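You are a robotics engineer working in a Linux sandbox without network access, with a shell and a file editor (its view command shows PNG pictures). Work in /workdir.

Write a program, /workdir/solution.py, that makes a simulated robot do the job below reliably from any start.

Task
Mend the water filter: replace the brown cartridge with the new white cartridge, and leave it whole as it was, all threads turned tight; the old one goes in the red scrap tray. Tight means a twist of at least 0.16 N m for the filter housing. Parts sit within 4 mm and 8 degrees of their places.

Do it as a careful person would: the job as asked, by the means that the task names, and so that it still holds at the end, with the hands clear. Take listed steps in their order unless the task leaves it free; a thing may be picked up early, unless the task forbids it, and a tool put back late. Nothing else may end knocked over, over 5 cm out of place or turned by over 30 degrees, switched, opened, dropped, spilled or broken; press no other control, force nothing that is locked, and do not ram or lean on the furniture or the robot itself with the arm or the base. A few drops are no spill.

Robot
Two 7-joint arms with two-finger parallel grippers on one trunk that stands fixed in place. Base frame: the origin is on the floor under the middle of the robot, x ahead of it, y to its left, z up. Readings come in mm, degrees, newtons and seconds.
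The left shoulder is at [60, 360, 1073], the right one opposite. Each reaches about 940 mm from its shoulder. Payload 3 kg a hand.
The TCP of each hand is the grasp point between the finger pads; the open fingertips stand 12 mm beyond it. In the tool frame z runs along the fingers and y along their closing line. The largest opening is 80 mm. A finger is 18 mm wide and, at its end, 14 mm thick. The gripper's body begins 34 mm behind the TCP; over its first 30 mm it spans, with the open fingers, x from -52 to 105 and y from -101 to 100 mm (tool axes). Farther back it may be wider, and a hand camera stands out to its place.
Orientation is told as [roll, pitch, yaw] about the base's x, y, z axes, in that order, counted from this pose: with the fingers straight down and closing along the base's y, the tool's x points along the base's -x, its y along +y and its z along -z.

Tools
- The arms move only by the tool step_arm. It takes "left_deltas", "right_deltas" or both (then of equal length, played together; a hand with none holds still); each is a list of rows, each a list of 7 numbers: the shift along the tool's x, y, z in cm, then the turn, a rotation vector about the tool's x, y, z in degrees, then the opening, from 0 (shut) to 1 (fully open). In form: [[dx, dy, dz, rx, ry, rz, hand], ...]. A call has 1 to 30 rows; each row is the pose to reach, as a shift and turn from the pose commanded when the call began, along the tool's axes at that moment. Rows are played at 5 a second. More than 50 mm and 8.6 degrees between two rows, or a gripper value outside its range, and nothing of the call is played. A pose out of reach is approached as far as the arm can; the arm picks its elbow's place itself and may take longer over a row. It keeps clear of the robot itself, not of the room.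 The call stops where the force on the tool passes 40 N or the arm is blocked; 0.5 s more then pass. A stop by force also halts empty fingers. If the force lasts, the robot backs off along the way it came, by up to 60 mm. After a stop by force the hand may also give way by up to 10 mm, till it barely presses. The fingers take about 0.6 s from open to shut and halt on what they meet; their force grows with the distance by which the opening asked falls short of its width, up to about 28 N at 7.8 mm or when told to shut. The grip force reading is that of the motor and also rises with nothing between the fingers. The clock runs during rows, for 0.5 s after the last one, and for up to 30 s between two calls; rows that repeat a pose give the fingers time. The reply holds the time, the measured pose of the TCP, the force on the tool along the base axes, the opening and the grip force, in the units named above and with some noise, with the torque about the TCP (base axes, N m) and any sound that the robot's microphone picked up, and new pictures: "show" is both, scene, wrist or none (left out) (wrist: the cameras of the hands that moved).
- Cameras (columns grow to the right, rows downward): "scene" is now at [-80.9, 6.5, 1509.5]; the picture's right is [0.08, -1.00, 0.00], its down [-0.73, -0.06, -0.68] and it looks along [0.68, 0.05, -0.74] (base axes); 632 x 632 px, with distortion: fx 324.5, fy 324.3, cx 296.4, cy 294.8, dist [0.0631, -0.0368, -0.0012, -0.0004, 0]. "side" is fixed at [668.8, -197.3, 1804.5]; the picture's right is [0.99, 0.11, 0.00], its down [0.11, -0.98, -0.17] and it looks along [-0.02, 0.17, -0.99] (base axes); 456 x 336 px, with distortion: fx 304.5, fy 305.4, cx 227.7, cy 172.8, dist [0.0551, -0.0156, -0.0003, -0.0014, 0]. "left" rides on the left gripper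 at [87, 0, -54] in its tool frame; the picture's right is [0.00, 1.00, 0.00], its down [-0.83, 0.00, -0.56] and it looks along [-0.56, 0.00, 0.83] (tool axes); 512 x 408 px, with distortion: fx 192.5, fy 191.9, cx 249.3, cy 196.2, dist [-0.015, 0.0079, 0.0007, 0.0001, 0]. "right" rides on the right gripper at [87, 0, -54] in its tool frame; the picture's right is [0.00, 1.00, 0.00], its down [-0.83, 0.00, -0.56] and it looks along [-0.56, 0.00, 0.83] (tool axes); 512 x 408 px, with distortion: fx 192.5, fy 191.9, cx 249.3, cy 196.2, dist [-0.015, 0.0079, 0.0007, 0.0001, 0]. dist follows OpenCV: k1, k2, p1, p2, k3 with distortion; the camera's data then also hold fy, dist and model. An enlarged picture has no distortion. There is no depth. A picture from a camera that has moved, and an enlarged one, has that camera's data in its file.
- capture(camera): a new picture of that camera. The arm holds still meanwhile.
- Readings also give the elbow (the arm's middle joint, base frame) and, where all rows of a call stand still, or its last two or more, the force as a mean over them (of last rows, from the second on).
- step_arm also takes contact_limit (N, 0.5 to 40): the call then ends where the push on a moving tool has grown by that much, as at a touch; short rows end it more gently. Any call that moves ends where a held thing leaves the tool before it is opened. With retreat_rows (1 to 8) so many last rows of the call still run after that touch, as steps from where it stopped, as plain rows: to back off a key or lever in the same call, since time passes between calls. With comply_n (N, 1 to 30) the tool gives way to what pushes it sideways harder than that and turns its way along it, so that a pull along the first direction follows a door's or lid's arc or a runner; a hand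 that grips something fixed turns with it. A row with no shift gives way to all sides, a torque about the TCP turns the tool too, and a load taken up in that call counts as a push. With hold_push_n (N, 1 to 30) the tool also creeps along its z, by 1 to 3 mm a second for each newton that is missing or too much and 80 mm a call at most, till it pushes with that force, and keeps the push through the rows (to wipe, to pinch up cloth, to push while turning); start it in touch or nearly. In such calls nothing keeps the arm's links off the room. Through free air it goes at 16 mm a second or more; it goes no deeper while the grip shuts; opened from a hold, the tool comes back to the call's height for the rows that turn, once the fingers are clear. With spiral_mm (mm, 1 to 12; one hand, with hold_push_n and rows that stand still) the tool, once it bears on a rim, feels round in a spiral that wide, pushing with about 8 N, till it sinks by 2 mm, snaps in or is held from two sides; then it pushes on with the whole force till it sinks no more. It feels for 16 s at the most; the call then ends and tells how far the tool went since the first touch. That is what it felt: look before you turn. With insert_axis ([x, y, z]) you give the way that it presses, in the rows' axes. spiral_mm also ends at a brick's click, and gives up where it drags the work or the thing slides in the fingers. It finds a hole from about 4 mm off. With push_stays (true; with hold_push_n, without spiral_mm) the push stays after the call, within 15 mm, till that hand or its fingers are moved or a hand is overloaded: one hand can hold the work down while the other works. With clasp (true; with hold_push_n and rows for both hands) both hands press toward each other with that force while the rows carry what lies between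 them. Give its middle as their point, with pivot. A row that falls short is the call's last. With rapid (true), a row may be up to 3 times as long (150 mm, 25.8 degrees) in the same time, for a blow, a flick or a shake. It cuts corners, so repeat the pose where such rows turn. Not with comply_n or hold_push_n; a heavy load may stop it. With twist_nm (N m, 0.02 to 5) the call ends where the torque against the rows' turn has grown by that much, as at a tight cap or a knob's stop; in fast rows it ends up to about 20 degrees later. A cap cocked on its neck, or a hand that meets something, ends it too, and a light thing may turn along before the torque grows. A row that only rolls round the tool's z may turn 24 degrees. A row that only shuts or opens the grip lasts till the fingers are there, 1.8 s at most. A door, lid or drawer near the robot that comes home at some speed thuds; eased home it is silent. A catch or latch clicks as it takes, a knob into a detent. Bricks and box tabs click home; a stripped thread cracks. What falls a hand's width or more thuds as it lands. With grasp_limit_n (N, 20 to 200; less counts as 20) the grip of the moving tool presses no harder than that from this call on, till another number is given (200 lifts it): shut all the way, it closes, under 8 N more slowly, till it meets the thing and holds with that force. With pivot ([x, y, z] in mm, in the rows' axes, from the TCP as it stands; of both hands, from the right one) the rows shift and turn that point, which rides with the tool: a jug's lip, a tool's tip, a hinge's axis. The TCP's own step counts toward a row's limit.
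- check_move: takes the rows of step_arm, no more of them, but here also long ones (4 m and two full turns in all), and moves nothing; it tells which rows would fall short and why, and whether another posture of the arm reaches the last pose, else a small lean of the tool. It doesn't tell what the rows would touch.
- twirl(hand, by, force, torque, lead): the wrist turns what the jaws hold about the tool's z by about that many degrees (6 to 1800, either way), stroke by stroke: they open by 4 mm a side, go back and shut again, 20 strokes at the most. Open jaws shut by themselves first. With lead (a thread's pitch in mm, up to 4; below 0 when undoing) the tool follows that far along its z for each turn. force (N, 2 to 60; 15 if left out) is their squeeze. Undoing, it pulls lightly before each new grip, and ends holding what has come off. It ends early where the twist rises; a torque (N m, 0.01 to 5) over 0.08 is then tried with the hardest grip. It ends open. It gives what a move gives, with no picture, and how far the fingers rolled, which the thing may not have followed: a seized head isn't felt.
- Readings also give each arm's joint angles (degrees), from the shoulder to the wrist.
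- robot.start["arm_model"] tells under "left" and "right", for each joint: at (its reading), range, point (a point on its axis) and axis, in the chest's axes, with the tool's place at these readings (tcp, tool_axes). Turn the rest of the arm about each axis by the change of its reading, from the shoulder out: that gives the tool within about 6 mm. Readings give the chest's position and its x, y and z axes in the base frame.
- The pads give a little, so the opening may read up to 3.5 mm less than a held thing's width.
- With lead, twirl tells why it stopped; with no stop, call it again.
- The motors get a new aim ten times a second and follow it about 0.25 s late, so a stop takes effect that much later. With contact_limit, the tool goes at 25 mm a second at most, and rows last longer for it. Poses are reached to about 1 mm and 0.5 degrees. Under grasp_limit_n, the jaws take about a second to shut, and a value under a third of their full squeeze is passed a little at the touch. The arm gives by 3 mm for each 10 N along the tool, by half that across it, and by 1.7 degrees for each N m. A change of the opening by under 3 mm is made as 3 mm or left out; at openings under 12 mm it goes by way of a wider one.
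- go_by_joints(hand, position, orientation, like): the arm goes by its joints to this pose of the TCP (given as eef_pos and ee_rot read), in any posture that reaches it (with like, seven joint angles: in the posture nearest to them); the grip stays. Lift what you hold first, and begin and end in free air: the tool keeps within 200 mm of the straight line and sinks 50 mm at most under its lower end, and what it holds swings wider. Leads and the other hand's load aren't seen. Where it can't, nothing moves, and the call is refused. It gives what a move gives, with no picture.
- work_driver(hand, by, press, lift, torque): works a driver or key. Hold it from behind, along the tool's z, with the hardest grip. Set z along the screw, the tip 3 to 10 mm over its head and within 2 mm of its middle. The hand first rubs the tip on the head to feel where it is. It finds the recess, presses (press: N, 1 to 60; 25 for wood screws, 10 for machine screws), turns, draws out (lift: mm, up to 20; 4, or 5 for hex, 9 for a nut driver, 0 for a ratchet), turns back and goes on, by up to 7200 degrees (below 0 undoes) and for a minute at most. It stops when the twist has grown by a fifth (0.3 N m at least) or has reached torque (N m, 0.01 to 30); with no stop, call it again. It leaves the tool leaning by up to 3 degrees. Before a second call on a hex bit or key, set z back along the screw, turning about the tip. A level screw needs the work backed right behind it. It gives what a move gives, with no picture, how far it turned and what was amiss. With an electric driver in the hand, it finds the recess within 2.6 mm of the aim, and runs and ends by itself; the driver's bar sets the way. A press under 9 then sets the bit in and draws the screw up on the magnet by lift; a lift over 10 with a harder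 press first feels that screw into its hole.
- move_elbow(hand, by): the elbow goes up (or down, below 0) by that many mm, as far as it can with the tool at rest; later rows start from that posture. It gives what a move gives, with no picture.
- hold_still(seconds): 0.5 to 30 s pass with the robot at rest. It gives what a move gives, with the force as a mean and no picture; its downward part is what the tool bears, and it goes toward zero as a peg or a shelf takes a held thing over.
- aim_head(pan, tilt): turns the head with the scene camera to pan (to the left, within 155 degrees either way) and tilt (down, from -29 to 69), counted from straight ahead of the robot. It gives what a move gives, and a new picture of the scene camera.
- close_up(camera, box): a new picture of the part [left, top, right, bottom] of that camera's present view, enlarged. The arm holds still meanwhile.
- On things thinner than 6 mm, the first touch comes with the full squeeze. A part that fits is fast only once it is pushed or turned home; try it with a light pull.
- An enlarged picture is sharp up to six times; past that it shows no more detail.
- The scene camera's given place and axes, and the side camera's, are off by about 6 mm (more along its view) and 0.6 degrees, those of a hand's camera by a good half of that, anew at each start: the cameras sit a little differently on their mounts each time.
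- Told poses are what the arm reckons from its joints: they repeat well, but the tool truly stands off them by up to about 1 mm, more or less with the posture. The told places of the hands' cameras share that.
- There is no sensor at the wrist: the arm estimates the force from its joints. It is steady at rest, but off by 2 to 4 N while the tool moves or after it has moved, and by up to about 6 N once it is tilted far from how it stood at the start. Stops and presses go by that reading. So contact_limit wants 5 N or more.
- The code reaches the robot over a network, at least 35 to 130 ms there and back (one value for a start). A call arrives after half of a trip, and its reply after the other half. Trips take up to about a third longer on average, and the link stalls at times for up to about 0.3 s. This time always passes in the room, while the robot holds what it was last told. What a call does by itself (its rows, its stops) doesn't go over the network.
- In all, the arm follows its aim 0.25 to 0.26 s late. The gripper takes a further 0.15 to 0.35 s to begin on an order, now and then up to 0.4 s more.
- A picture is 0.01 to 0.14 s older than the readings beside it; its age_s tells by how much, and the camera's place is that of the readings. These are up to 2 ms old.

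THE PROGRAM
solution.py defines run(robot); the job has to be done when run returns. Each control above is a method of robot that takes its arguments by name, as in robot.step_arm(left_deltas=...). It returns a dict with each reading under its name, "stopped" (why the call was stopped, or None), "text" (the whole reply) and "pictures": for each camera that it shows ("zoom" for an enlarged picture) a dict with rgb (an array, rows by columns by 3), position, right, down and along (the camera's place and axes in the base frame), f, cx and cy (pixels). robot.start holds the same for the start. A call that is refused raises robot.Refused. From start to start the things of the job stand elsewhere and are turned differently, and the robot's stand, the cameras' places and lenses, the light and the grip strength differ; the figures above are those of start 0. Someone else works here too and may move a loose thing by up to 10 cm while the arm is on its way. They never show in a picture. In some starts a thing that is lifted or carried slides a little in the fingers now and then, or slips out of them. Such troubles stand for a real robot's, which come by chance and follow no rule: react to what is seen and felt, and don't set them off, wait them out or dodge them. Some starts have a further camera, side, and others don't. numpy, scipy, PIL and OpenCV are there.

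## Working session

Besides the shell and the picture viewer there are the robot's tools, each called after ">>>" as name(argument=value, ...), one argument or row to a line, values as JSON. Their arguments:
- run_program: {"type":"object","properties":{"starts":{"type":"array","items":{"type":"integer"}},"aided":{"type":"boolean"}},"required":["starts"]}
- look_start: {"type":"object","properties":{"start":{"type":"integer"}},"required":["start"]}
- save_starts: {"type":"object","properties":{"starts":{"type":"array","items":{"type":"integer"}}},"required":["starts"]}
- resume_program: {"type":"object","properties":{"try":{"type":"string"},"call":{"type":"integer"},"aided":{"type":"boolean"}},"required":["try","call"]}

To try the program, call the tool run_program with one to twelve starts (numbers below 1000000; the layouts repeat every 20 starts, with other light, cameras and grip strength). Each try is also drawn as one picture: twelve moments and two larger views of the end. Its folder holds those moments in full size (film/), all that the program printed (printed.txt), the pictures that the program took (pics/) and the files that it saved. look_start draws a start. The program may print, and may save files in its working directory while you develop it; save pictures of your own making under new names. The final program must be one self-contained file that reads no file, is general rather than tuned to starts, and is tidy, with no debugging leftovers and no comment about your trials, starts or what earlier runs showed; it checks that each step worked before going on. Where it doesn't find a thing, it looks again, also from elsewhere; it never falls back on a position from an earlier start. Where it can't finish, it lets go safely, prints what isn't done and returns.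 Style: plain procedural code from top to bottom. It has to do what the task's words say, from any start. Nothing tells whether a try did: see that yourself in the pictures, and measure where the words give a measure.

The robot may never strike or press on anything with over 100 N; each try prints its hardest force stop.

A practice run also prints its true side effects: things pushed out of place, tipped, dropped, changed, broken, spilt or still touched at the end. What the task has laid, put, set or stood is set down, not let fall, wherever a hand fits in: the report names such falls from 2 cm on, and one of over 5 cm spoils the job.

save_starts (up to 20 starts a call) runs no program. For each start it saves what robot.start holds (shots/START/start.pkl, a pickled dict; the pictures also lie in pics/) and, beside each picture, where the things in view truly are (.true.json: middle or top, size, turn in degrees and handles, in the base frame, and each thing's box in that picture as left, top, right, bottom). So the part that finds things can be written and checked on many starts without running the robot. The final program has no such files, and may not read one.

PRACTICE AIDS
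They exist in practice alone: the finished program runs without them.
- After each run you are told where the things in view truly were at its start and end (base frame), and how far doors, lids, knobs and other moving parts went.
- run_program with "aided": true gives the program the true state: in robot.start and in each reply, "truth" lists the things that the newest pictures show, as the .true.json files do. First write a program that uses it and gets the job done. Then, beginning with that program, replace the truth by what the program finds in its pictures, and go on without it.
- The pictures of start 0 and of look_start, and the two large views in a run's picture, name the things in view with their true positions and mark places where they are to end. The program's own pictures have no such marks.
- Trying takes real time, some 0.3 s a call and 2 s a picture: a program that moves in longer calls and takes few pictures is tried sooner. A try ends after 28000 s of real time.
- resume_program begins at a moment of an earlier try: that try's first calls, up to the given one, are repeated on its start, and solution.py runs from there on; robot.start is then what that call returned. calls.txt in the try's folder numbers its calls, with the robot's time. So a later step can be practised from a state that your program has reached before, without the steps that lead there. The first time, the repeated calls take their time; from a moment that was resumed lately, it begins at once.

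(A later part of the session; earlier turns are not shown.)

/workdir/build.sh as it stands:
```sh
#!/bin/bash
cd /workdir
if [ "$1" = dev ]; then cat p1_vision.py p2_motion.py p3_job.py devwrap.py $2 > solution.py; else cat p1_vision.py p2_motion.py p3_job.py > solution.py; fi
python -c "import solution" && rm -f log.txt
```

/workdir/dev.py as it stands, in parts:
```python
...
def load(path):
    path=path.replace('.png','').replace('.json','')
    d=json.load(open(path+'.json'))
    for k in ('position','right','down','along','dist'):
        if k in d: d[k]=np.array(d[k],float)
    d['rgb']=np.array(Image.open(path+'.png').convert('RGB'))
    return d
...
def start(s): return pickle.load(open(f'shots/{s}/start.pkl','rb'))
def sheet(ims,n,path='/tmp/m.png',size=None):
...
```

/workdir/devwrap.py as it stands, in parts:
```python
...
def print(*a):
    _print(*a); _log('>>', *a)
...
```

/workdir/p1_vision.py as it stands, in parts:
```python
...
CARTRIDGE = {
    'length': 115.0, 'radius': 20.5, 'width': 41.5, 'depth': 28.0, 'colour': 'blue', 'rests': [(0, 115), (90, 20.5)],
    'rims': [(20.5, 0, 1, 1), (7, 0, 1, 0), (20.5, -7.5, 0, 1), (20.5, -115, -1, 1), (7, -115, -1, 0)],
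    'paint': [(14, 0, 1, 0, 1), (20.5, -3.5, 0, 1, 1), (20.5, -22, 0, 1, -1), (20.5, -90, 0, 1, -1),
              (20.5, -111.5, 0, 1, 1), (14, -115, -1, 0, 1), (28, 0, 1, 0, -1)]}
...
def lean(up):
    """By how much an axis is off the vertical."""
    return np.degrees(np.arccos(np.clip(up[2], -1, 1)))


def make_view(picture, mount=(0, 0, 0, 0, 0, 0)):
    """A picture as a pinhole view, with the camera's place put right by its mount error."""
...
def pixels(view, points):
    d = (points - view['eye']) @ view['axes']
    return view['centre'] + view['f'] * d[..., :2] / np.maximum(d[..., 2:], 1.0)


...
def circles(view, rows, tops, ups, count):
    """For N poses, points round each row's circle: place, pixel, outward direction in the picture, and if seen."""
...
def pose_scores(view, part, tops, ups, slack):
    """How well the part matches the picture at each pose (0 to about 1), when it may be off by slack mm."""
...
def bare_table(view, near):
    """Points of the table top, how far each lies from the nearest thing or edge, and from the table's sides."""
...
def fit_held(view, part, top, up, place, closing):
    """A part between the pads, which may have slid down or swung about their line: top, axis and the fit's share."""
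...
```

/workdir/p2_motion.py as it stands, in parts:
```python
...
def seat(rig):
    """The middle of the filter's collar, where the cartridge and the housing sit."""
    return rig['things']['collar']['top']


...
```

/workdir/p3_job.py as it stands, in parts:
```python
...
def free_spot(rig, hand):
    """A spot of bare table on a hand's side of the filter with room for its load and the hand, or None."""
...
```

View /tmp/m.png

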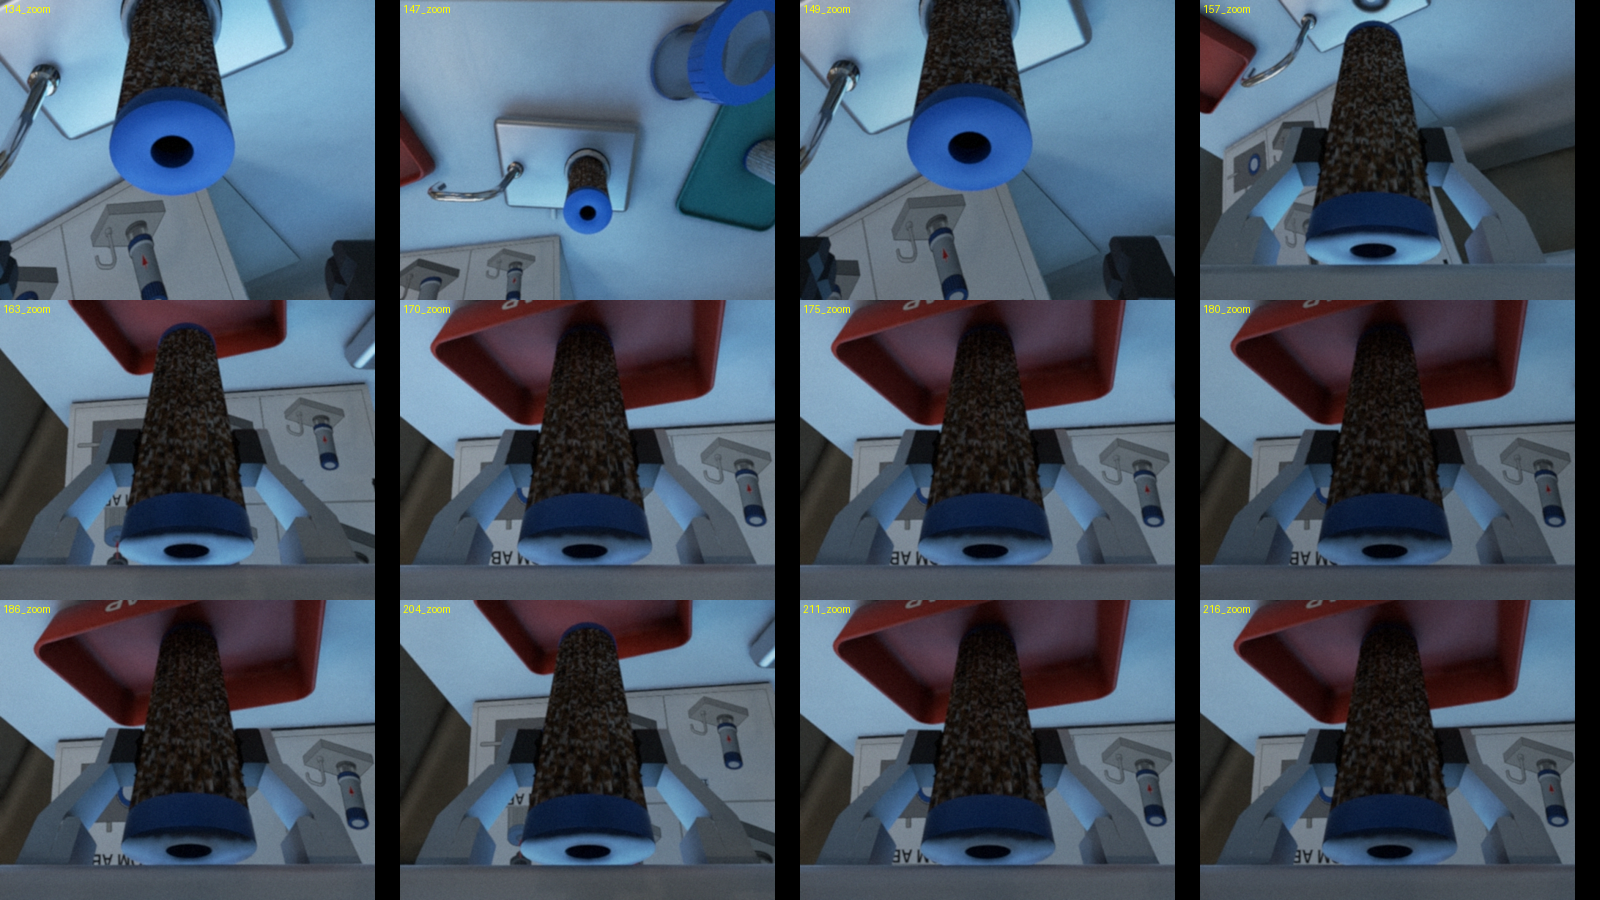

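```bash
cd /workdir && ./build.sh dev && echo ok
```

```text
ok
```

>>> run_program(
  starts=[72883,54641],
  aided=true,
)

```text
start 72883: the program ran to its end; ended at 373 s after 290 calls; force stops 0; side effects: none; picture: runs/030_start72883/film.png
truly, at the start (base frame, mm): water filter base middle [735.0, 7.0, 815.0], turned -93.0 degrees; white cartridge middle [714.0, 277.0, 811.0], turned -103.0 degrees; cartridge stopper middle [729.0, 52.0, 899.0], turned -93.0 degrees; filter housing middle [729.0, 52.0, 852.0], turned -93.0 degrees; brown cartridge middle [729.0, 52.0, 838.0], turned -93.0 degrees; filter scrap top [707.0, -237.0, 754.0], turned -71.0 degrees; teal tray middle [714.0, 277.0, 756.0], turned -103.0 degrees; red scrap tray middle [707.0, -237.0, 767.0], turned -71.0 degrees; water filter leaflet middle [959.0, -188.0, 883.0], turned -83.0 degrees
truly, at the end (base frame, mm): water filter base middle [736.0, 8.0, 815.0], turned -93.0 degrees; white cartridge middle [729.0, 53.0, 838.0], turned -73.0 degrees; cartridge stopper middle [729.0, 52.0, 899.0], turned -63.0 degrees; filter housing middle [730.0, 53.0, 852.0], turned 1.0 degrees; brown cartridge middle [707.0, -237.0, 811.0], turned -62.0 degrees; filter scrap top [708.0, -237.0, 754.0], turned -71.0 degrees
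Could not set the new cartridge on the filter: the new cartridge slipped out.
The housing is tight, at a twist of about 0.64 N m.
The filter is mended.

start 54641: the program ran to its end; ended at 398 s after 281 calls; force stops 0; side effects: none; picture: runs/030_start54641/film.png
truly, at the start (base frame, mm): water filter base middle [734.0, -31.0, 815.0], turned -98.0 degrees; white cartridge middle [754.0, 229.0, 811.0], turned -80.0 degrees; cartridge stopper middle [732.0, 14.0, 899.0], turned -98.0 degrees; filter housing middle [732.0, 14.0, 852.0], turned -98.0 degrees; brown cartridge middle [732.0, 14.0, 838.0], turned -98.0 degrees; filter scrap top [724.0, -345.0, 754.0], turned -106.0 degrees; red scrap tray middle [724.0, -345.0, 767.0], turned -106.0 degrees
truly, at the end (base frame, mm): water filter base middle [734.0, -31.0, 815.0], turned -98.0 degrees; white cartridge middle [733.0, 15.0, 838.0], turned -64.0 degrees; cartridge stopper middle [733.0, 14.0, 899.0], turned -128.0 degrees; filter housing middle [732.0, 14.0, 852.0], turned -2.0 degrees; brown cartridge middle [721.0, -345.0, 811.0], turned -127.0 degrees; filter scrap top [724.0, -345.0, 754.0], turned -106.0 degrees
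Could not take the housing off: the left hand met something.
Could not take the housing off: the left hand met something.
Could not take the housing off: the left hand met something.
Could not take the housing off: the left hand met something.
The housing is tight, at a twist of about 0.49 N m.
The filter is mended.
```

```bash
cd /workdir; sed -n '1,70p' runs/030_start54641/log.txt | cut -c1-190
```

```text
[0] == find the filter and the new cartridge 0.0 wall 0
[2]   search HOUSING [705.  15. 922.] 0.46
[2]   search CARTRIDGE [725. 225. 869.] 0.60
[2]   stand HOUSING [704.9  14.3 922. ] d [-0.1 -0.7  0. ] share 1.00 score 0.55 err [-27.1   0.3]
[2]   base [704.9  14.3 781. ] -98 -98.0
[5]   stand HOUSING [722.8  14.4 927.1] d [17.9  0.1  5.1] share 0.52 score 0.31 err [-9.2  0.4]
[5]     free HOUSING [726.4  15.  924.6] lean 0 share 0.95
[5]   measure True HOUSING [726.4  15.  924.6] lean 0 err [-6.   0.7]
[7]   stand HOUSING [727.4  15.  924.2] d [ 0.9  0.1 -0.5] share 0.83 score 0.44 err [-4.6  1. ]
[7]   measure True HOUSING [727.4  15.  924.2] lean 0 err [-4.6  1. ]
[13]   mount [-0.8  2.3  4.6 -0.  -0.   0. ] [731.5  14.  922. ] 0.08 err [-0.5  0. ]
[13]   elbow 345.8 359.9 [ 17.  45.  16.  69. -12.  68. -27.]
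[13] == take the housing off 18.5 wall 20
[15]   stand HOUSING [731.7  14.1 921.8] d [ 0.2  0.1 -0.3] share 0.85 score 0.45 err [-0.3  0.1]
[15]   measure True HOUSING [731.7  14.1 921.8] lean 0 err [-0.3  0.1]
[21]   grip housing 30.4 55.0 [731.4, 14.4, 898.1] [1.1, 0.3, -0.4]
[22]   base [731.7  14.1 781. ] -98 -98.0
[23]   turn -48 went -48.1 Tz 0.06 [-5.2, 3.1, 14.8]
[24]   base [731.7  14.1 781. ] -98 -98.0
[28]   grip housing 43.0 55.0 [731.5, 14.4, 898.6] [-3.3, 0.9, 1.1]
[29]   turn -168 went -168.2 Tz 0.03 [-3.8, 1.2, 0.8]
[33]   grip housing 52.1 56.1 [731.4, 14.5, 900.0] [0.4, -0.6, 1.3]
[34]   turn -168 went -168.1 Tz -0.07 [-1.6, 1.1, 1.5]
[40]   grip housing 62.9 55.0 [731.6, 14.3, 900.7] [0.3, 0.3, 0.3]
[41]   turn -168 went -168.1 Tz -0.04 [1.5, -0.2, 0.4]
[47]   grip housing 73.0 56.1 [731.3, 14.1, 902.1] [0.7, 0.4, 0.9]
[48]   turn -168 went -167.9 Tz -0.01 [1.6, 2.3, -1.1]
[53]   grip housing 82.8 54.8 [731.2, 14.3, 904.4] [0.3, 0.2, 0.2]
[54]   turn -168 went -168.5 Tz 0.06 [-0.8, 3.7, 0.9]
[59]   grip housing 92.5 56.1 [731.4, 14.2, 905.1] [0.6, -0.1, 0.3]
[60]   turn -168 went -167.9 Tz -0.02 [0.5, 0.8, 0.5]
[64]   grip housing 101.1 55.2 [731.3, 14.1, 906.3] [0.1, 0.3, 0.3]
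[65]   turn -168 went -168.0 Tz 0.00 [1.6, 2.1, -0.2]
[68]   hold HOUSING top [ -0.3  -0.3 -23.8] tilt [-1.1 -0.2] share 0.72 midz 1006.7 true [([731.0, 14.0, 1008.0], 0)]
[69]   search CARTRIDGE [751.5 224.7 869. ] 0.58
[70]   spot None
[71]   stop 113.2 stopped in row 15 (left hand): the arm was blocked; the commanded pose is now th
[71] >> Could not take the housing off: the left hand met something.
[71]   elbow 403.0 359.9 [ 24. -27. -10. 136.  -5.  70.  22.]
[71] == take the housing off 113.2 wall 147
[73]   hold HOUSING top [  0.4   0.  -23.8] tilt [ 0.6 -0.2] share 0.85 midz 1089.0 true [([462.0, 269.0, 1090.0], 1)]
[74]   search CARTRIDGE [751.5 224.7 869. ] 0.59
[75]   stop 115.6 stopped in row 2 (left hand): the arm was blocked (forearm on something outside)
[75] >> Could not take the housing off: the left hand met something.
[75]   elbow 405.1 359.9 [ 24. -28. -10. 137.  -5.  70.  22.]
[75] == take the housing off 115.6 wall 152
[77]   hold HOUSING top [  0.3  -0.4 -23.9] tilt [ 0.4 -0.2] share 0.78 midz 1088.2 true [([460.0, 270.0, 1089.0], 1)]
[78]   search CARTRIDGE [751.5 224.7 869. ] 0.59
[79]   stop 119.1 stopped in row 2 (left hand): the arm was blocked (forearm on something outside)
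[79] >> Could not take the housing off: the left hand met something.
[79]   elbow 403.9 359.9 [ 20. -28.  -7. 137.  -3.  70.  20.]
[79] == take the housing off 119.1 wall 157
[81]   hold HOUSING top [  0.2  -0.1 -24.2] tilt [-0.  -0.2] share 0.82 midz 1086.9 true [([459.0, 272.0, 1088.0], 0)]
[82]   search CARTRIDGE [751.5 224.7 869. ] 0.58
[83]   stop 122.8 stopped in row 2 (left hand): the arm was blocked; the commanded pose is now the
[83] >> Could not take the housing off: the left hand met something.
[83]   elbow 395.2 359.9 [ 17. -31.  -6. 138.  -3.  72.  14.]
[83] == take the housing off 122.8 wall 163
[85]   hold HOUSING top [  0.1  -0.4 -24.4] tilt [-0.2 -0.2] share 0.81 midz 1095.3 true [([441.0, 291.0, 1096.0], 0)]
[86]   search CARTRIDGE [751.5 224.7 869. ] 0.58
[88]   spot [622. 104. 750.]
[90]   hold HOUSING top [  0.   -0.1 -23.9] tilt [-0.4 -0.2] share 0.78 midz 880.4 true [([622.0, 104.0, 881.0], 0)]
[95]   stop 135.8 stopped in row 8 (left hand): the force on the tool changed by as much as was as
[99]   stand HOUSING [622.6 104.3 890.5] d [0.5 0.4 0.4] share 0.85 score 0.45 err [-0.4 -0.7]
[99]   measure True HOUSING [622.6 104.3 890.5] lean 0 err [-0.4 -0.7]
[99]   elbow 400.0 359.9 [ 24.  20.   1. 111.  -1.  49.  25.]
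[99] == move the stopper to the new cartridge 139.4 wall 185
[101]   stand CARTRIDGE [731.2  13.5 895.9] d [-0.4 -0.6 -0.1] share 0.63 score 0.20 err [-0.8 -0.5]
[101]   stand PLUGGED [730.6  13.2 896.9] d [-1.  -0.9  0.9] share 0.71 score 0.39 err [-1.4 -0.8]
[101]   measure True PLUGGED [730.6  13.2 896.9] lean 0 err [-1.4 -0.8]
```

```bash
cd /workdir && ls runs/030_start54641/film | tr '\n' ' '; echo; ls runs/030_start54641/pics | grep png | sed -n '10,24p' | tr '\n' ' '; grep -n "stop" runs/030_start54641/log.txt | cut -c1-200 | head; python - <<'E'
import pickle,json
print(open('/workdir/runs/030_start54641/pics/000_scene.json').read())
E
```

```text
00_0s.png 01_22s.png 02_43s.png 03_68s.png 04_92s.png 05_120s.png 06_143s.png 07_182s.png 08_227s.png 09_283s.png 10_331s.png 11_398s.png 
013_zoom.png 015_zoom.png 018_zoom.png 026_zoom.png 029_zoom.png 084_zoom.png 085_zoom.png 086_zoom.png 090_zoom.png 091_zoom.png 094_zoom.png 095_zoom.png 099_zoom.png 100_zoom.png 103_zoom.png 37:[71]   stop 113.2 stopped in row 15 (left hand): the arm was blocked; the commanded pose is now th
43:[75]   stop 115.6 stopped in row 2 (left hand): the arm was blocked (forearm on something outside)
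49:[79]   stop 119.1 stopped in row 2 (left hand): the arm was blocked (forearm on something outside)
55:[83]   stop 122.8 stopped in row 2 (left hand): the arm was blocked; the commanded pose is now the
63:[95]   stop 135.8 stopped in row 8 (left hand): the force on the tool changed by as much as was as
67:[99] == move the stopper to the new cartridge 139.4 wall 185
71:[105]   grip stopper 147.4 16.8 [730.4, 13.4, 914.4] [0.6, -0.3, 1.6]
78:[116]   stop 160.2 stopped in row 8 (left hand): the force on the tool changed by as much as was as
79:[116]   let go stopper 160.2 foot [753.2 228.5 857.7] [0.8, 0.3, 1.6] 
99:[148]   stop 214.9 stopped in row 8 (right hand): the force on the tool changed by as much as was a
{"position": [-79.8, 5.4, 1511.1], "right": [0.0641, -0.9979, 0.0], "down": [-0.7201, -0.0462, -0.6924], "along": [0.691, 0.0443, -0.7215], "f": 323.6, "cx": 296.4, "cy": 294.8, "fy": 323.4, "dist": [0.0631, -0.0368, -0.0012, -0.0004, 0], "model": "radial", "age_s": 0.043}
```

View /workdir/runs/030_start54641/film.png

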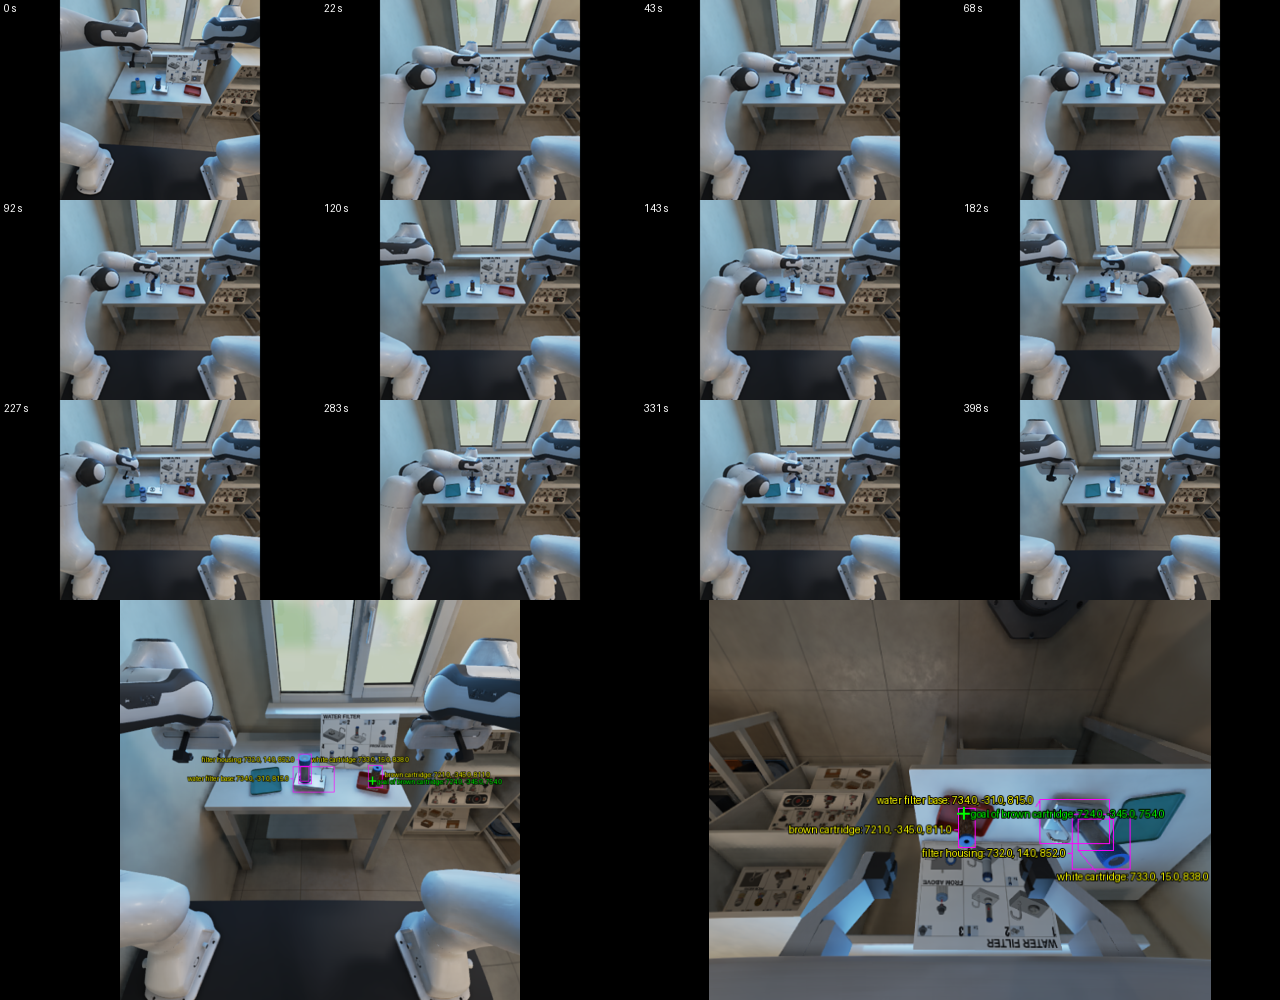

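```bash
cd /workdir && for d in runs/030_* runs/023_* runs/024_* runs/025_*; do [ -f $d/log.txt ] && echo "$d $(grep ' elbow ' $d/log.txt | awk '{printf "%s ", $3}')"; done | cut -c1-200; cat dev.py | head -40; python - <<'E'
import pickle
s=pickle.load(open('/workdir/shots/1/start.pkl','rb'))
m=s['arm_model']['left']
print({k:v for k,v in m.items() if k!='joints'})
for j in m.get('joints',[]): print(j)
E
```

```text
runs/030_start54641 345.8 403.0 405.1 403.9 395.2 400.0 317.0 372.0 318.0 301.9 269.0 377.0 
runs/030_start72883 348.0 312.0 338.0 369.9 333.0 336.0 314.1 290.1 373.0 
runs/023_start0 338.9 302.9 370.9 309.8 418.9 311.0 369.2 292.0 377.8 
runs/023_start10 327.9 310.0 279.0 351.0 395.9 347.9 312.0 293.1 376.1 
runs/023_start11 339.9 349.9 229.0 303.1 306.1 305.0 303.8 387.1 
runs/023_start12 357.0 364.9 341.0 367.1 366.9 347.9 347.9 347.9 347.0 
runs/023_start16 352.8 312.2 347.9 377.0 377.1 347.1 311.9 311.0 364.1 
runs/023_start17 354.9 317.1 343.3 358.1 344.1 305.9 336.0 287.9 370.0 
runs/023_start2 329.1 285.0 303.2 376.0 305.2 271.1 350.2 322.0 329.1 328.1 321.9 
runs/023_start3 345.2 297.2 315.2 341.2 358.1 356.9 340.9 316.1 292.8 372.9 
runs/023_start4 352.1 301.8 337.9 379.1 338.1 304.1 340.0 308.1 357.2 
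runs/023_start5 354.3 335.1 343.1 370.0 370.1 345.0 334.9 317.2 362.1 
runs/023_start7 360.1 383.8 380.7 395.9 396.9 344.0 383.0 334.0 358.0 
runs/023_start8 343.8 342.9 262.0 339.0 377.2 340.0 339.8 306.0 369.0 
runs/024_start12 
runs/025_start3 
import json, glob, pickle, numpy as np, cv2
from PIL import Image
def load(path):
    path=path.replace('.png','').replace('.json','')
    d=json.load(open(path+'.json'))
    for k in ('position','right','down','along','dist'):
        if k in d: d[k]=np.array(d[k],float)
    d['rgb']=np.array(Image.open(path+'.png').convert('RGB'))
    return d
def truth(s):
    th={}
    for f in glob.glob(f'shots/{s}/pics/*.true.json'):
        for t in json.load(open(f))['things']: th[t['name']]=t
    return th
def start(s): return pickle.load(open(f'shots/{s}/start.pkl','rb'))
def sheet(ims,n,path='/tmp/m.png',size=None):
    ims=[cv2.resize(i,size,interpolation=cv2.INTER_AREA) if size else i for i in ims]
    h=max(i.shape[0] for i in ims); w=max(i.shape[1] for i in ims)
    W=np.zeros((h*((len(ims)+n-1)//n),w*min(n,len(ims)),3),np.uint8)
    for k,i in enumerate(ims):
        if i.ndim==2: i=np.dstack([i]*3)
        W[k//n*h:k//n*h+i.shape[0],k%n*w:k%n*w+i.shape[1]]=i
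    Image.fromarray(W).save(path)
{'at': [11.95, 0.31, 5.45, 107.74, -0.06, 71.93, 17.4], 'range': [[-164.0, 164.0], [-99.0, 99.0], [-164.0, 164.0], [6.0, 174.0], [-164.0, 164.0], [-33.0, 179.0], [-209.0, 119.0]], 'point': [[60.0, 360.0, 0.0], [60.0, 360.0, 0.0], [61.7, 359.6, 316.0], [140.4, 335.0, 315.6], [513.2, 218.2, 275.0], [513.2, 218.2, 275.0], [597.2, 191.9, 168.1]], 'axis': [[0.0, 0.0, -1.0], [0.2071, 0.9783, 0.0], [-0.0052, 0.0011, -1.0], [0.299, 0.9543, -0.0005], [-0.9073, 0.2844, 0.3098], [0.2993, 0.9542, 0.0005], [-0.0005, -0.0003, 1.0]], 'slides': [False, False, False, False, False, False, False], 'tcp': [597.2, 191.9, 68.1], 'tool_axes': [[-1.0, 0.0001, -0.0005], [0.0001, 1.0, 0.0003], [0.0005, 0.0003, -1.0]]}
```

```bash
cd /workdir && ls runs/030_start72883/*.pkl | tr '\n' ' '; grep -n -A28 "== put the old" runs/030_start72883/log.txt | cut -c1-170 | head -40
cat > t19.py <<'E'
import sys, pickle, numpy as np, glob
np.set_printoptions(suppress=True, precision=1, linewidth=200)
exec(open('p1_vision.py').read()); exec(open('p2_motion.py').read())
from dev import load
rig,_=pickle.load(open(sorted(glob.glob('runs/030_start72883/rig_*.pkl'))[-1],'rb'))
L=rig['lens']['right']; mount=rig['mount']['right']; print(mount)
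top,up=np.array([0,0,-28.]),np.array([0,0,-1.])
for n in [157,163,170,175,180,186,191,195,200,204,211,216,221]:
    p=load('runs/029_start72883/pics/%03d_zoom'%n); v0=make_view(p); v=make_view(p,mount)
    axes=v0['axes']@L['axes'].T; place=v0['eye']-axes@L['eye']
    t,u,s=fit_held(v,CARTRIDGE,place+axes@top,axes@up,place,axes[:,1])
    if s>0.35: top,up=(t-place)@axes,u@axes
    print(n,'tcp',place,'lean %.1f'%lean(-axes[:,2]),'top',top,'tilt',np.degrees(up[:2]),'share %.2f'%s,'foot',place+axes@(top-115*up))
E
python t19.py
```

```text
runs/030_start72883/rig_000.pkl runs/030_start72883/rig_011.pkl runs/030_start72883/rig_083.pkl runs/030_start72883/rig_106.pkl runs/030_start72883/rig_139.pkl runs/030_start72883/rig_153.pkl runs/030_start72883/rig_182.pkl runs/030_start72883/rig_201.pkl runs/030_start72883/rig_288.pkl 58:[106] == put the old cartridge in the red tray 141.0 wall 188
59-[109]   stand CARTRIDGE [730.   51.9 899.6] d [ 2.  -0.8  2.8] share 0.71 score 0.66 err [ 1.  -0.1]
60-[109]   stand PLUGGED [729.8  51.9 899.9] d [ 1.7 -0.8  3.1] share 0.39 score 0.25 err [ 0.8 -0.1]
61-[109]     free PLUGGED [730.4  52.  899.1] lean 1 share 0.51
62-[109]   measure True CARTRIDGE [730.   51.9 899.6] lean 0 err [ 1.  -0.1]
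63-[115]   mount [ 0.5 -3.7  1.8  0.1  0.  -0. ] [728.2  52.6 896.1] 0.23 err [-0.8  0.6]
64-[117]   stand CARTRIDGE [728.1  52.6 896.1] d [-0.1 -0.   0.1] share 0.71 score 0.59 err [-0.9  0.6]
65-[117]   stand PLUGGED [727.9  52.7 896.3] d [-0.3  0.   0.3] share 0.43 score 0.20 err [-1.1  0.7]
66-[117]     free PLUGGED [728.3  52.3 895.6] lean 2 share 0.38
67-[117]   measure True CARTRIDGE [728.1  52.6 896.1] lean 0 err [-0.9  0.6]
68-[122]   grip old cartridge 170.2 41.0 [728.4, 52.8, 867.6] [-0.7, 0.3, -0.7]
69-[124]   hold CARTRIDGE top [  0.2   0.5 -27.7] tilt [-0.  0.] share 0.61 midz 957.1 true [([729.0, 53.0, 958.0], 0)]
70-[128]   red [ 705.4 -237.2  754. ] [707.0, -237.0, 767.0]
71-[129]   hold CARTRIDGE top [  0.2   0.6 -27.9] tilt [-0.1  0. ] share 0.72 midz 870.9 true [([706.0, -237.0, 872.0], 0)]
72-[134]   stop 184.3 stopped in row 8 (right hand): the force on the tool changed by as much as was a
73-[134]   let go old cartridge 184.3 foot [ 706.2 -236.1  753.4] [-0.5, 0.3, 0.2] 
74-[138]   stand CARTRIDGE [ 706.5 -236.6  869.2] d [ 0.7 -0.1  0.8] share 0.71 score 0.79 err [-0.5  0.4]
75-[138]   stand PLUGGED [ 706.3 -236.6  869.4] d [ 0.5 -0.1  1.1] share 0.49 score 0.32 err [-0.7  0.4]
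76-[138]     free PLUGGED [ 704.2 -236.5  871.6] lean 1 share 0.42
77-[138]   measure True CARTRIDGE [ 706.5 -236.6  869.2] lean 0 err [-0.5  0.4]
78-[139]   elbow 369.9 366.1 [  4. -34.  -1. 140.  -1.  74.   3.]
79-[139] == set the new cartridge on the filter 191.8 wall 240
80-[141]   stand CARTRIDGE [712.6 276.6 871.8] d [-0.8 -0.9  1.8] share 0.39 score 0.15 err [-1.4 -0.4]
81-[141]     free CARTRIDGE [714.1 276.8 868.2] lean 6 share 0.47
82-[141]   stand PLUGGED [713.3 277.6 870.1] d [-0.   0.2  0.1] share 0.70 score 0.39 err [-0.7  0.6]
83-[141]   measure True PLUGGED [713.3 277.6 870.1] lean 0 err [-0.7  0.6]
84-[148]   grip new cartridge 204.0 42.1 [713.4, 277.9, 858.3] [0.8, 0.3, 2.0]
85-[149]   stop 205.3 stopped in row 5 (left hand): the held thing left the tool; the commanded pose i
86-[149]   let go new cartridge 205.3 foot [713.2 277.8 811.4] [0.9, 0.5, 0.9] LOST
[ 0.5 -3.7  1.8  0.1  0.  -0. ]
157 tcp [727.6  53.3 988.6] lean 0.2 top [-21.3   0.3 -25.4] tilt [-12.3  -0. ] share 0.89 foot [725.3  55.4 901.7]
163 tcp [ 687.9 -235.7  899.6] lean 12.4 top [-20.9   1.  -26. ] tilt [-11.3  -0. ] share 0.77 foot [ 704.8 -234.6  814.5]
170 tcp [ 691.9 -237.1  843.5] lean 12.3 top [-21.1  -0.2 -26.6] tilt [-11.3  -0. ] share 0.80 foot [ 708.6 -237.5  758.9]
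175 tcp [ 691.4 -237.   843.4] lean 12.3 top [-21.1   0.1 -26.5] tilt [-11.4  -0. ] share 0.61 foot [ 708.  -236.9  758.8]
180 tcp [ 693.3 -237.4  843.4] lean 12.2 top [-21.   -0.3 -26.7] tilt [-11.1  -0. ] share 0.77 foot [ 710.3 -237.6  758.9]
186 tcp [ 690.1 -235.8  843.2] lean 11.6 top [-21.   -0.  -26.9] tilt [-11.  -0.] share 0.69 foot [ 706.4 -235.8  758.8]
191 tcp [ 691.4 -234.1  843.4] lean 11.6 top [-21.1  -0.7 -26.8] tilt [-11.3  -0. ] share 0.72 foot [ 707.2 -234.8  758.9]
195 tcp [ 691.9 -238.4  843.5] lean 12.6 top [-21.1  -0.6 -26.7] tilt [-11.3  -0. ] share 0.76 foot [ 709.2 -239.   759.1]
200 tcp [ 690.4 -237.3  986.5] lean 12.0 top [-21.   -0.2 -25.9] tilt [-11.4  -0. ] share 0.63 foot [ 706.6 -236.9  901.3]
204 tcp [ 689.4 -238.8  899.3] lean 12.6 top [-21.    0.5 -25.9] tilt [-11.5  -0. ] share 0.65 foot [ 706.4 -238.3  814.2]
211 tcp [ 693.6 -236.6  843.3] lean 12.6 top [-21.1  -0.2 -26.7] tilt [-11.2  -0. ] share 0.75 foot [ 711.  -236.9  759. ]
216 tcp [ 693.4 -235.8  843.3] lean 12.5 top [-21.   -0.2 -26.7] tilt [-11.2  -0. ] share 0.80 foot [ 710.6 -236.3  758.9]
221 tcp [ 695.1 -235.8  843.1] lean 12.0 top [-21.2   0.5 -26.6] tilt [-11.5  -0. ] share 0.73 foot [ 711.2 -235.4  758.5]
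```

```bash
cd /workdir && cat > t20.py <<'E'
import sys, pickle, numpy as np, glob
np.set_printoptions(suppress=True, precision=1, linewidth=200)
exec(open('p1_vision.py').read()); exec(open('p2_motion.py').read())
from dev import load, sheet
rig,_=pickle.load(open(sorted(glob.glob('runs/030_start72883/rig_*.pkl'))[-1],'rb'))
L=rig['lens']['right']; mount=rig['mount']['right']
def draw(v,part,t,u):
    im=cv2.resize(np.clip(v['rgb'].astype(float)*1.8,0,255).astype(np.uint8),None,fx=1.2,fy=1.2)
    _,uv,_,seen=circles(v,part['rims'],t[None],u[None],72)
    for q in uv[seen]: cv2.circle(im,tuple(int(round(a)) for a in (q+.5)*1.2-.5),1,(255,255,0),-1)
    return im
_pl=plainest; got=[]
def plainest(f): got[:]=f; return _pl(f)
ims=[]
for f in ['029_start72883/pics/157_zoom', '030_start72883/pics/'+sys.argv[1]]:
    top,up=np.array([0,0,-28.]),np.array([0,0,-1.])
    p=load('runs/'+f); v0=make_view(p); v=make_view(p,mount)
    axes=v0['axes']@L['axes'].T; place=v0['eye']-axes@L['eye']
    fit_held(v,CARTRIDGE,place+axes@top,axes@up,place,axes[:,1])
    for t,u,s in got:
        print(f,(t-place)@axes,np.degrees((u@axes)[:2]),'%.2f'%s,'score %.2f'%pose_scores(v,CARTRIDGE,t[None],u[None],1)[0]); ims.append(draw(v,CARTRIDGE,t,u))
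sheet([ims[0],ims[2],ims[3]],3)
E
ls runs/030_start72883/pics | grep -E '^1[3-5].*png' | tr '\n' ' '; python t20.py 146_zoom 2>&1 | tail -8
```

```text
131_zoom.png 134_zoom.png 136_zoom.png 138_zoom.png 141_zoom.png 149_zoom.png 150_right.png 153_right.png 154_zoom.png 029_start72883/pics/157_zoom [-21.3   0.3 -25.4] [-12.3  -0. ] 0.89 score 0.37
Traceback (most recent call last):
  File "/workdir/t20.py", line 17, in <module>
    p=load('runs/'+f); v0=make_view(p); v=make_view(p,mount)
  File "/workdir/dev.py", line 5, in load
    d=json.load(open(path+'.json'))
                ~~~~^^^^^^^^^^^^^^
FileNotFoundError: [Errno 2] No such file or directory: 'runs/030_start72883/pics/146_zoom.json'
```

```bash
cd /workdir && python t20.py 149_zoom 2>&1 | tail -8
```

```text
029_start72883/pics/157_zoom [ -0.2   0.8 -26.9] [-0.5 -0. ] 0.58 score 0.31
029_start72883/pics/157_zoom [ -0.2   0.8 -26.9] [-0.5 -0. ] 0.58 score 0.31
029_start72883/pics/157_zoom [-21.3   0.3 -25.4] [-12.3  -0. ] 0.89 score 0.37
030_start72883/pics/149_zoom [  0.2   0.8 -27.4] [ 0.3 -0. ] 0.59 score 0.36
030_start72883/pics/149_zoom [  0.2   0.7 -27.5] [ 0.4 -0. ] 0.63 score 0.36
```

View /tmp/m.png

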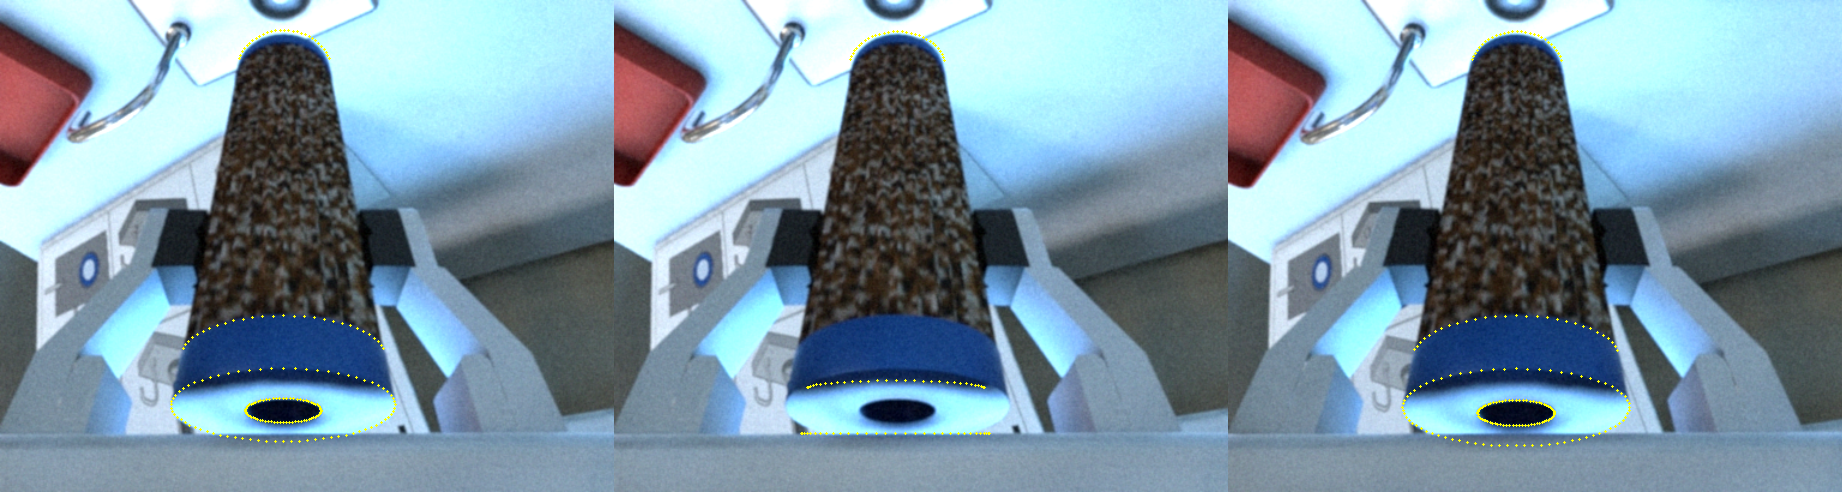

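```bash
cd /workdir
grep -h -B1 " hold " runs/0[12][0-9]_*/log.txt runs/030_*/log.txt | grep -A1 "    free" | grep " hold " | cut -c1-150 | head -40; echo; grep -h " hold " runs/016_*/log.txt runs/019_*/log.txt runs/02[0-5]_*/log.txt runs/030_*/log.txt | awk '{p=$3; for(i=1;i<=NF;i++) if($i=="share") s=$(i+1); n[p]++; if(s<0.6) l[p]++; if(s<0.45) v[p]++} END{for(p in n) print p,n[p],l[p]+0,v[p]+0}'
cat > t21.py <<'E'
import sys, pickle, numpy as np, glob
np.set_printoptions(suppress=True, precision=1, linewidth=200)
for f in ('p1_vision.py','p2_motion.py','p3_job.py'): exec(open(f).read())
from dev import load, sheet
rig,_=pickle.load(open('runs/030_start72883/rig_106.pkl','rb'))
rig['things'].pop('old cartridge')
v=make_view(load('runs/029_start72883/pics/315_zoom'),rig['mount']['scene'])
survey=lambda rig: v
pts,room,fs=bare_table(v,seat(rig)+(0,-120,0))
print(len(pts), free_spot(rig,'right'))
im=v['rgb'].copy()
for q,r in zip(pixels(v,pts),room):
    if r>26: cv2.circle(im,tuple(int(a) for a in q),0,(0,255,0) if r>=36 else (255,255,0),-1)
sheet([cv2.resize(im,None,fx=1.4,fy=1.4)],1)
E
python t21.py
```

```text
[152]   hold PLUGGED top [-0.9  0.7 -9.6] tilt [0.4 0.7] share 0.71 midz 888.4 true [([754.0, 230.0, 889.0], 1)]
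[71]   hold HOUSING top [ -1.4   0.8 -22.9] tilt [-0.3  0.4] share 0.80 midz 1006.5 true [([713.0, 54.0, 1008.0], 0)]
[181]   hold PLUGGED top [ -0.    0.5 -11.6] tilt [0.6 0.1] share 0.58 midz 889.8 true [([759.0, 336.0, 890.0], 0)]
[142]   hold CARTRIDGE top [  0.4  -0.5 -27. ] tilt [0.5 0.5] share 0.57 midz 957.6 true [([712.0, -49.0, 958.0], 0)]
[146]   hold CARTRIDGE top [ -0.7  -0.2 -27.3] tilt [-0.1  0. ] share 0.71 midz 872.1 true [([672.0, -319.0, 873.0], 1)]
[170]   hold PLUGGED top [ -0.3   0.5 -10.6] tilt [0.2 0.8] share 0.72 midz 888.9 true [([696.0, 170.0, 890.0], 0)]
[75]   hold HOUSING top [ -1.5   0.2 -22.5] tilt [-0.2  0.2] share 0.84 midz 880.0 true [([619.0, 107.0, 881.0], 0)]
[155]   hold PLUGGED top [ -1.    0.2 -11. ] tilt [-0.2  0. ] share 0.75 midz 890.8 true [([715.0, -51.0, 891.0], 1)]
[150]   hold PLUGGED top [ -1.   -0.3 -10.1] tilt [-0.5  0.2] share 0.73 midz 890.1 true [([527.0, -6.0, 891.0], 1)]
[156]   hold PLUGGED top [-1.2 -1.  -9.6] tilt [ 0.6 -0.8] share 0.77 midz 890.6 true [([635.0, 67.0, 891.0], 1)]
[163]   hold PLUGGED top [-1.2  0.2 -8.1] tilt [-0.2 -0.3] share 0.75 midz 889.9 true [([714.0, -50.0, 891.0], 1)]
[168]   hold PLUGGED top [  0.3  -1.  -11.3] tilt [ 0.5 -1.1] share 0.66 midz 890.2 true [([714.0, 275.0, 891.0], 1)]

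HOUSING 164 0 0
CARTRIDGE 90 1 0
PLUGGED 90 1 0
STOPPER 84 0 0
3012 None
```

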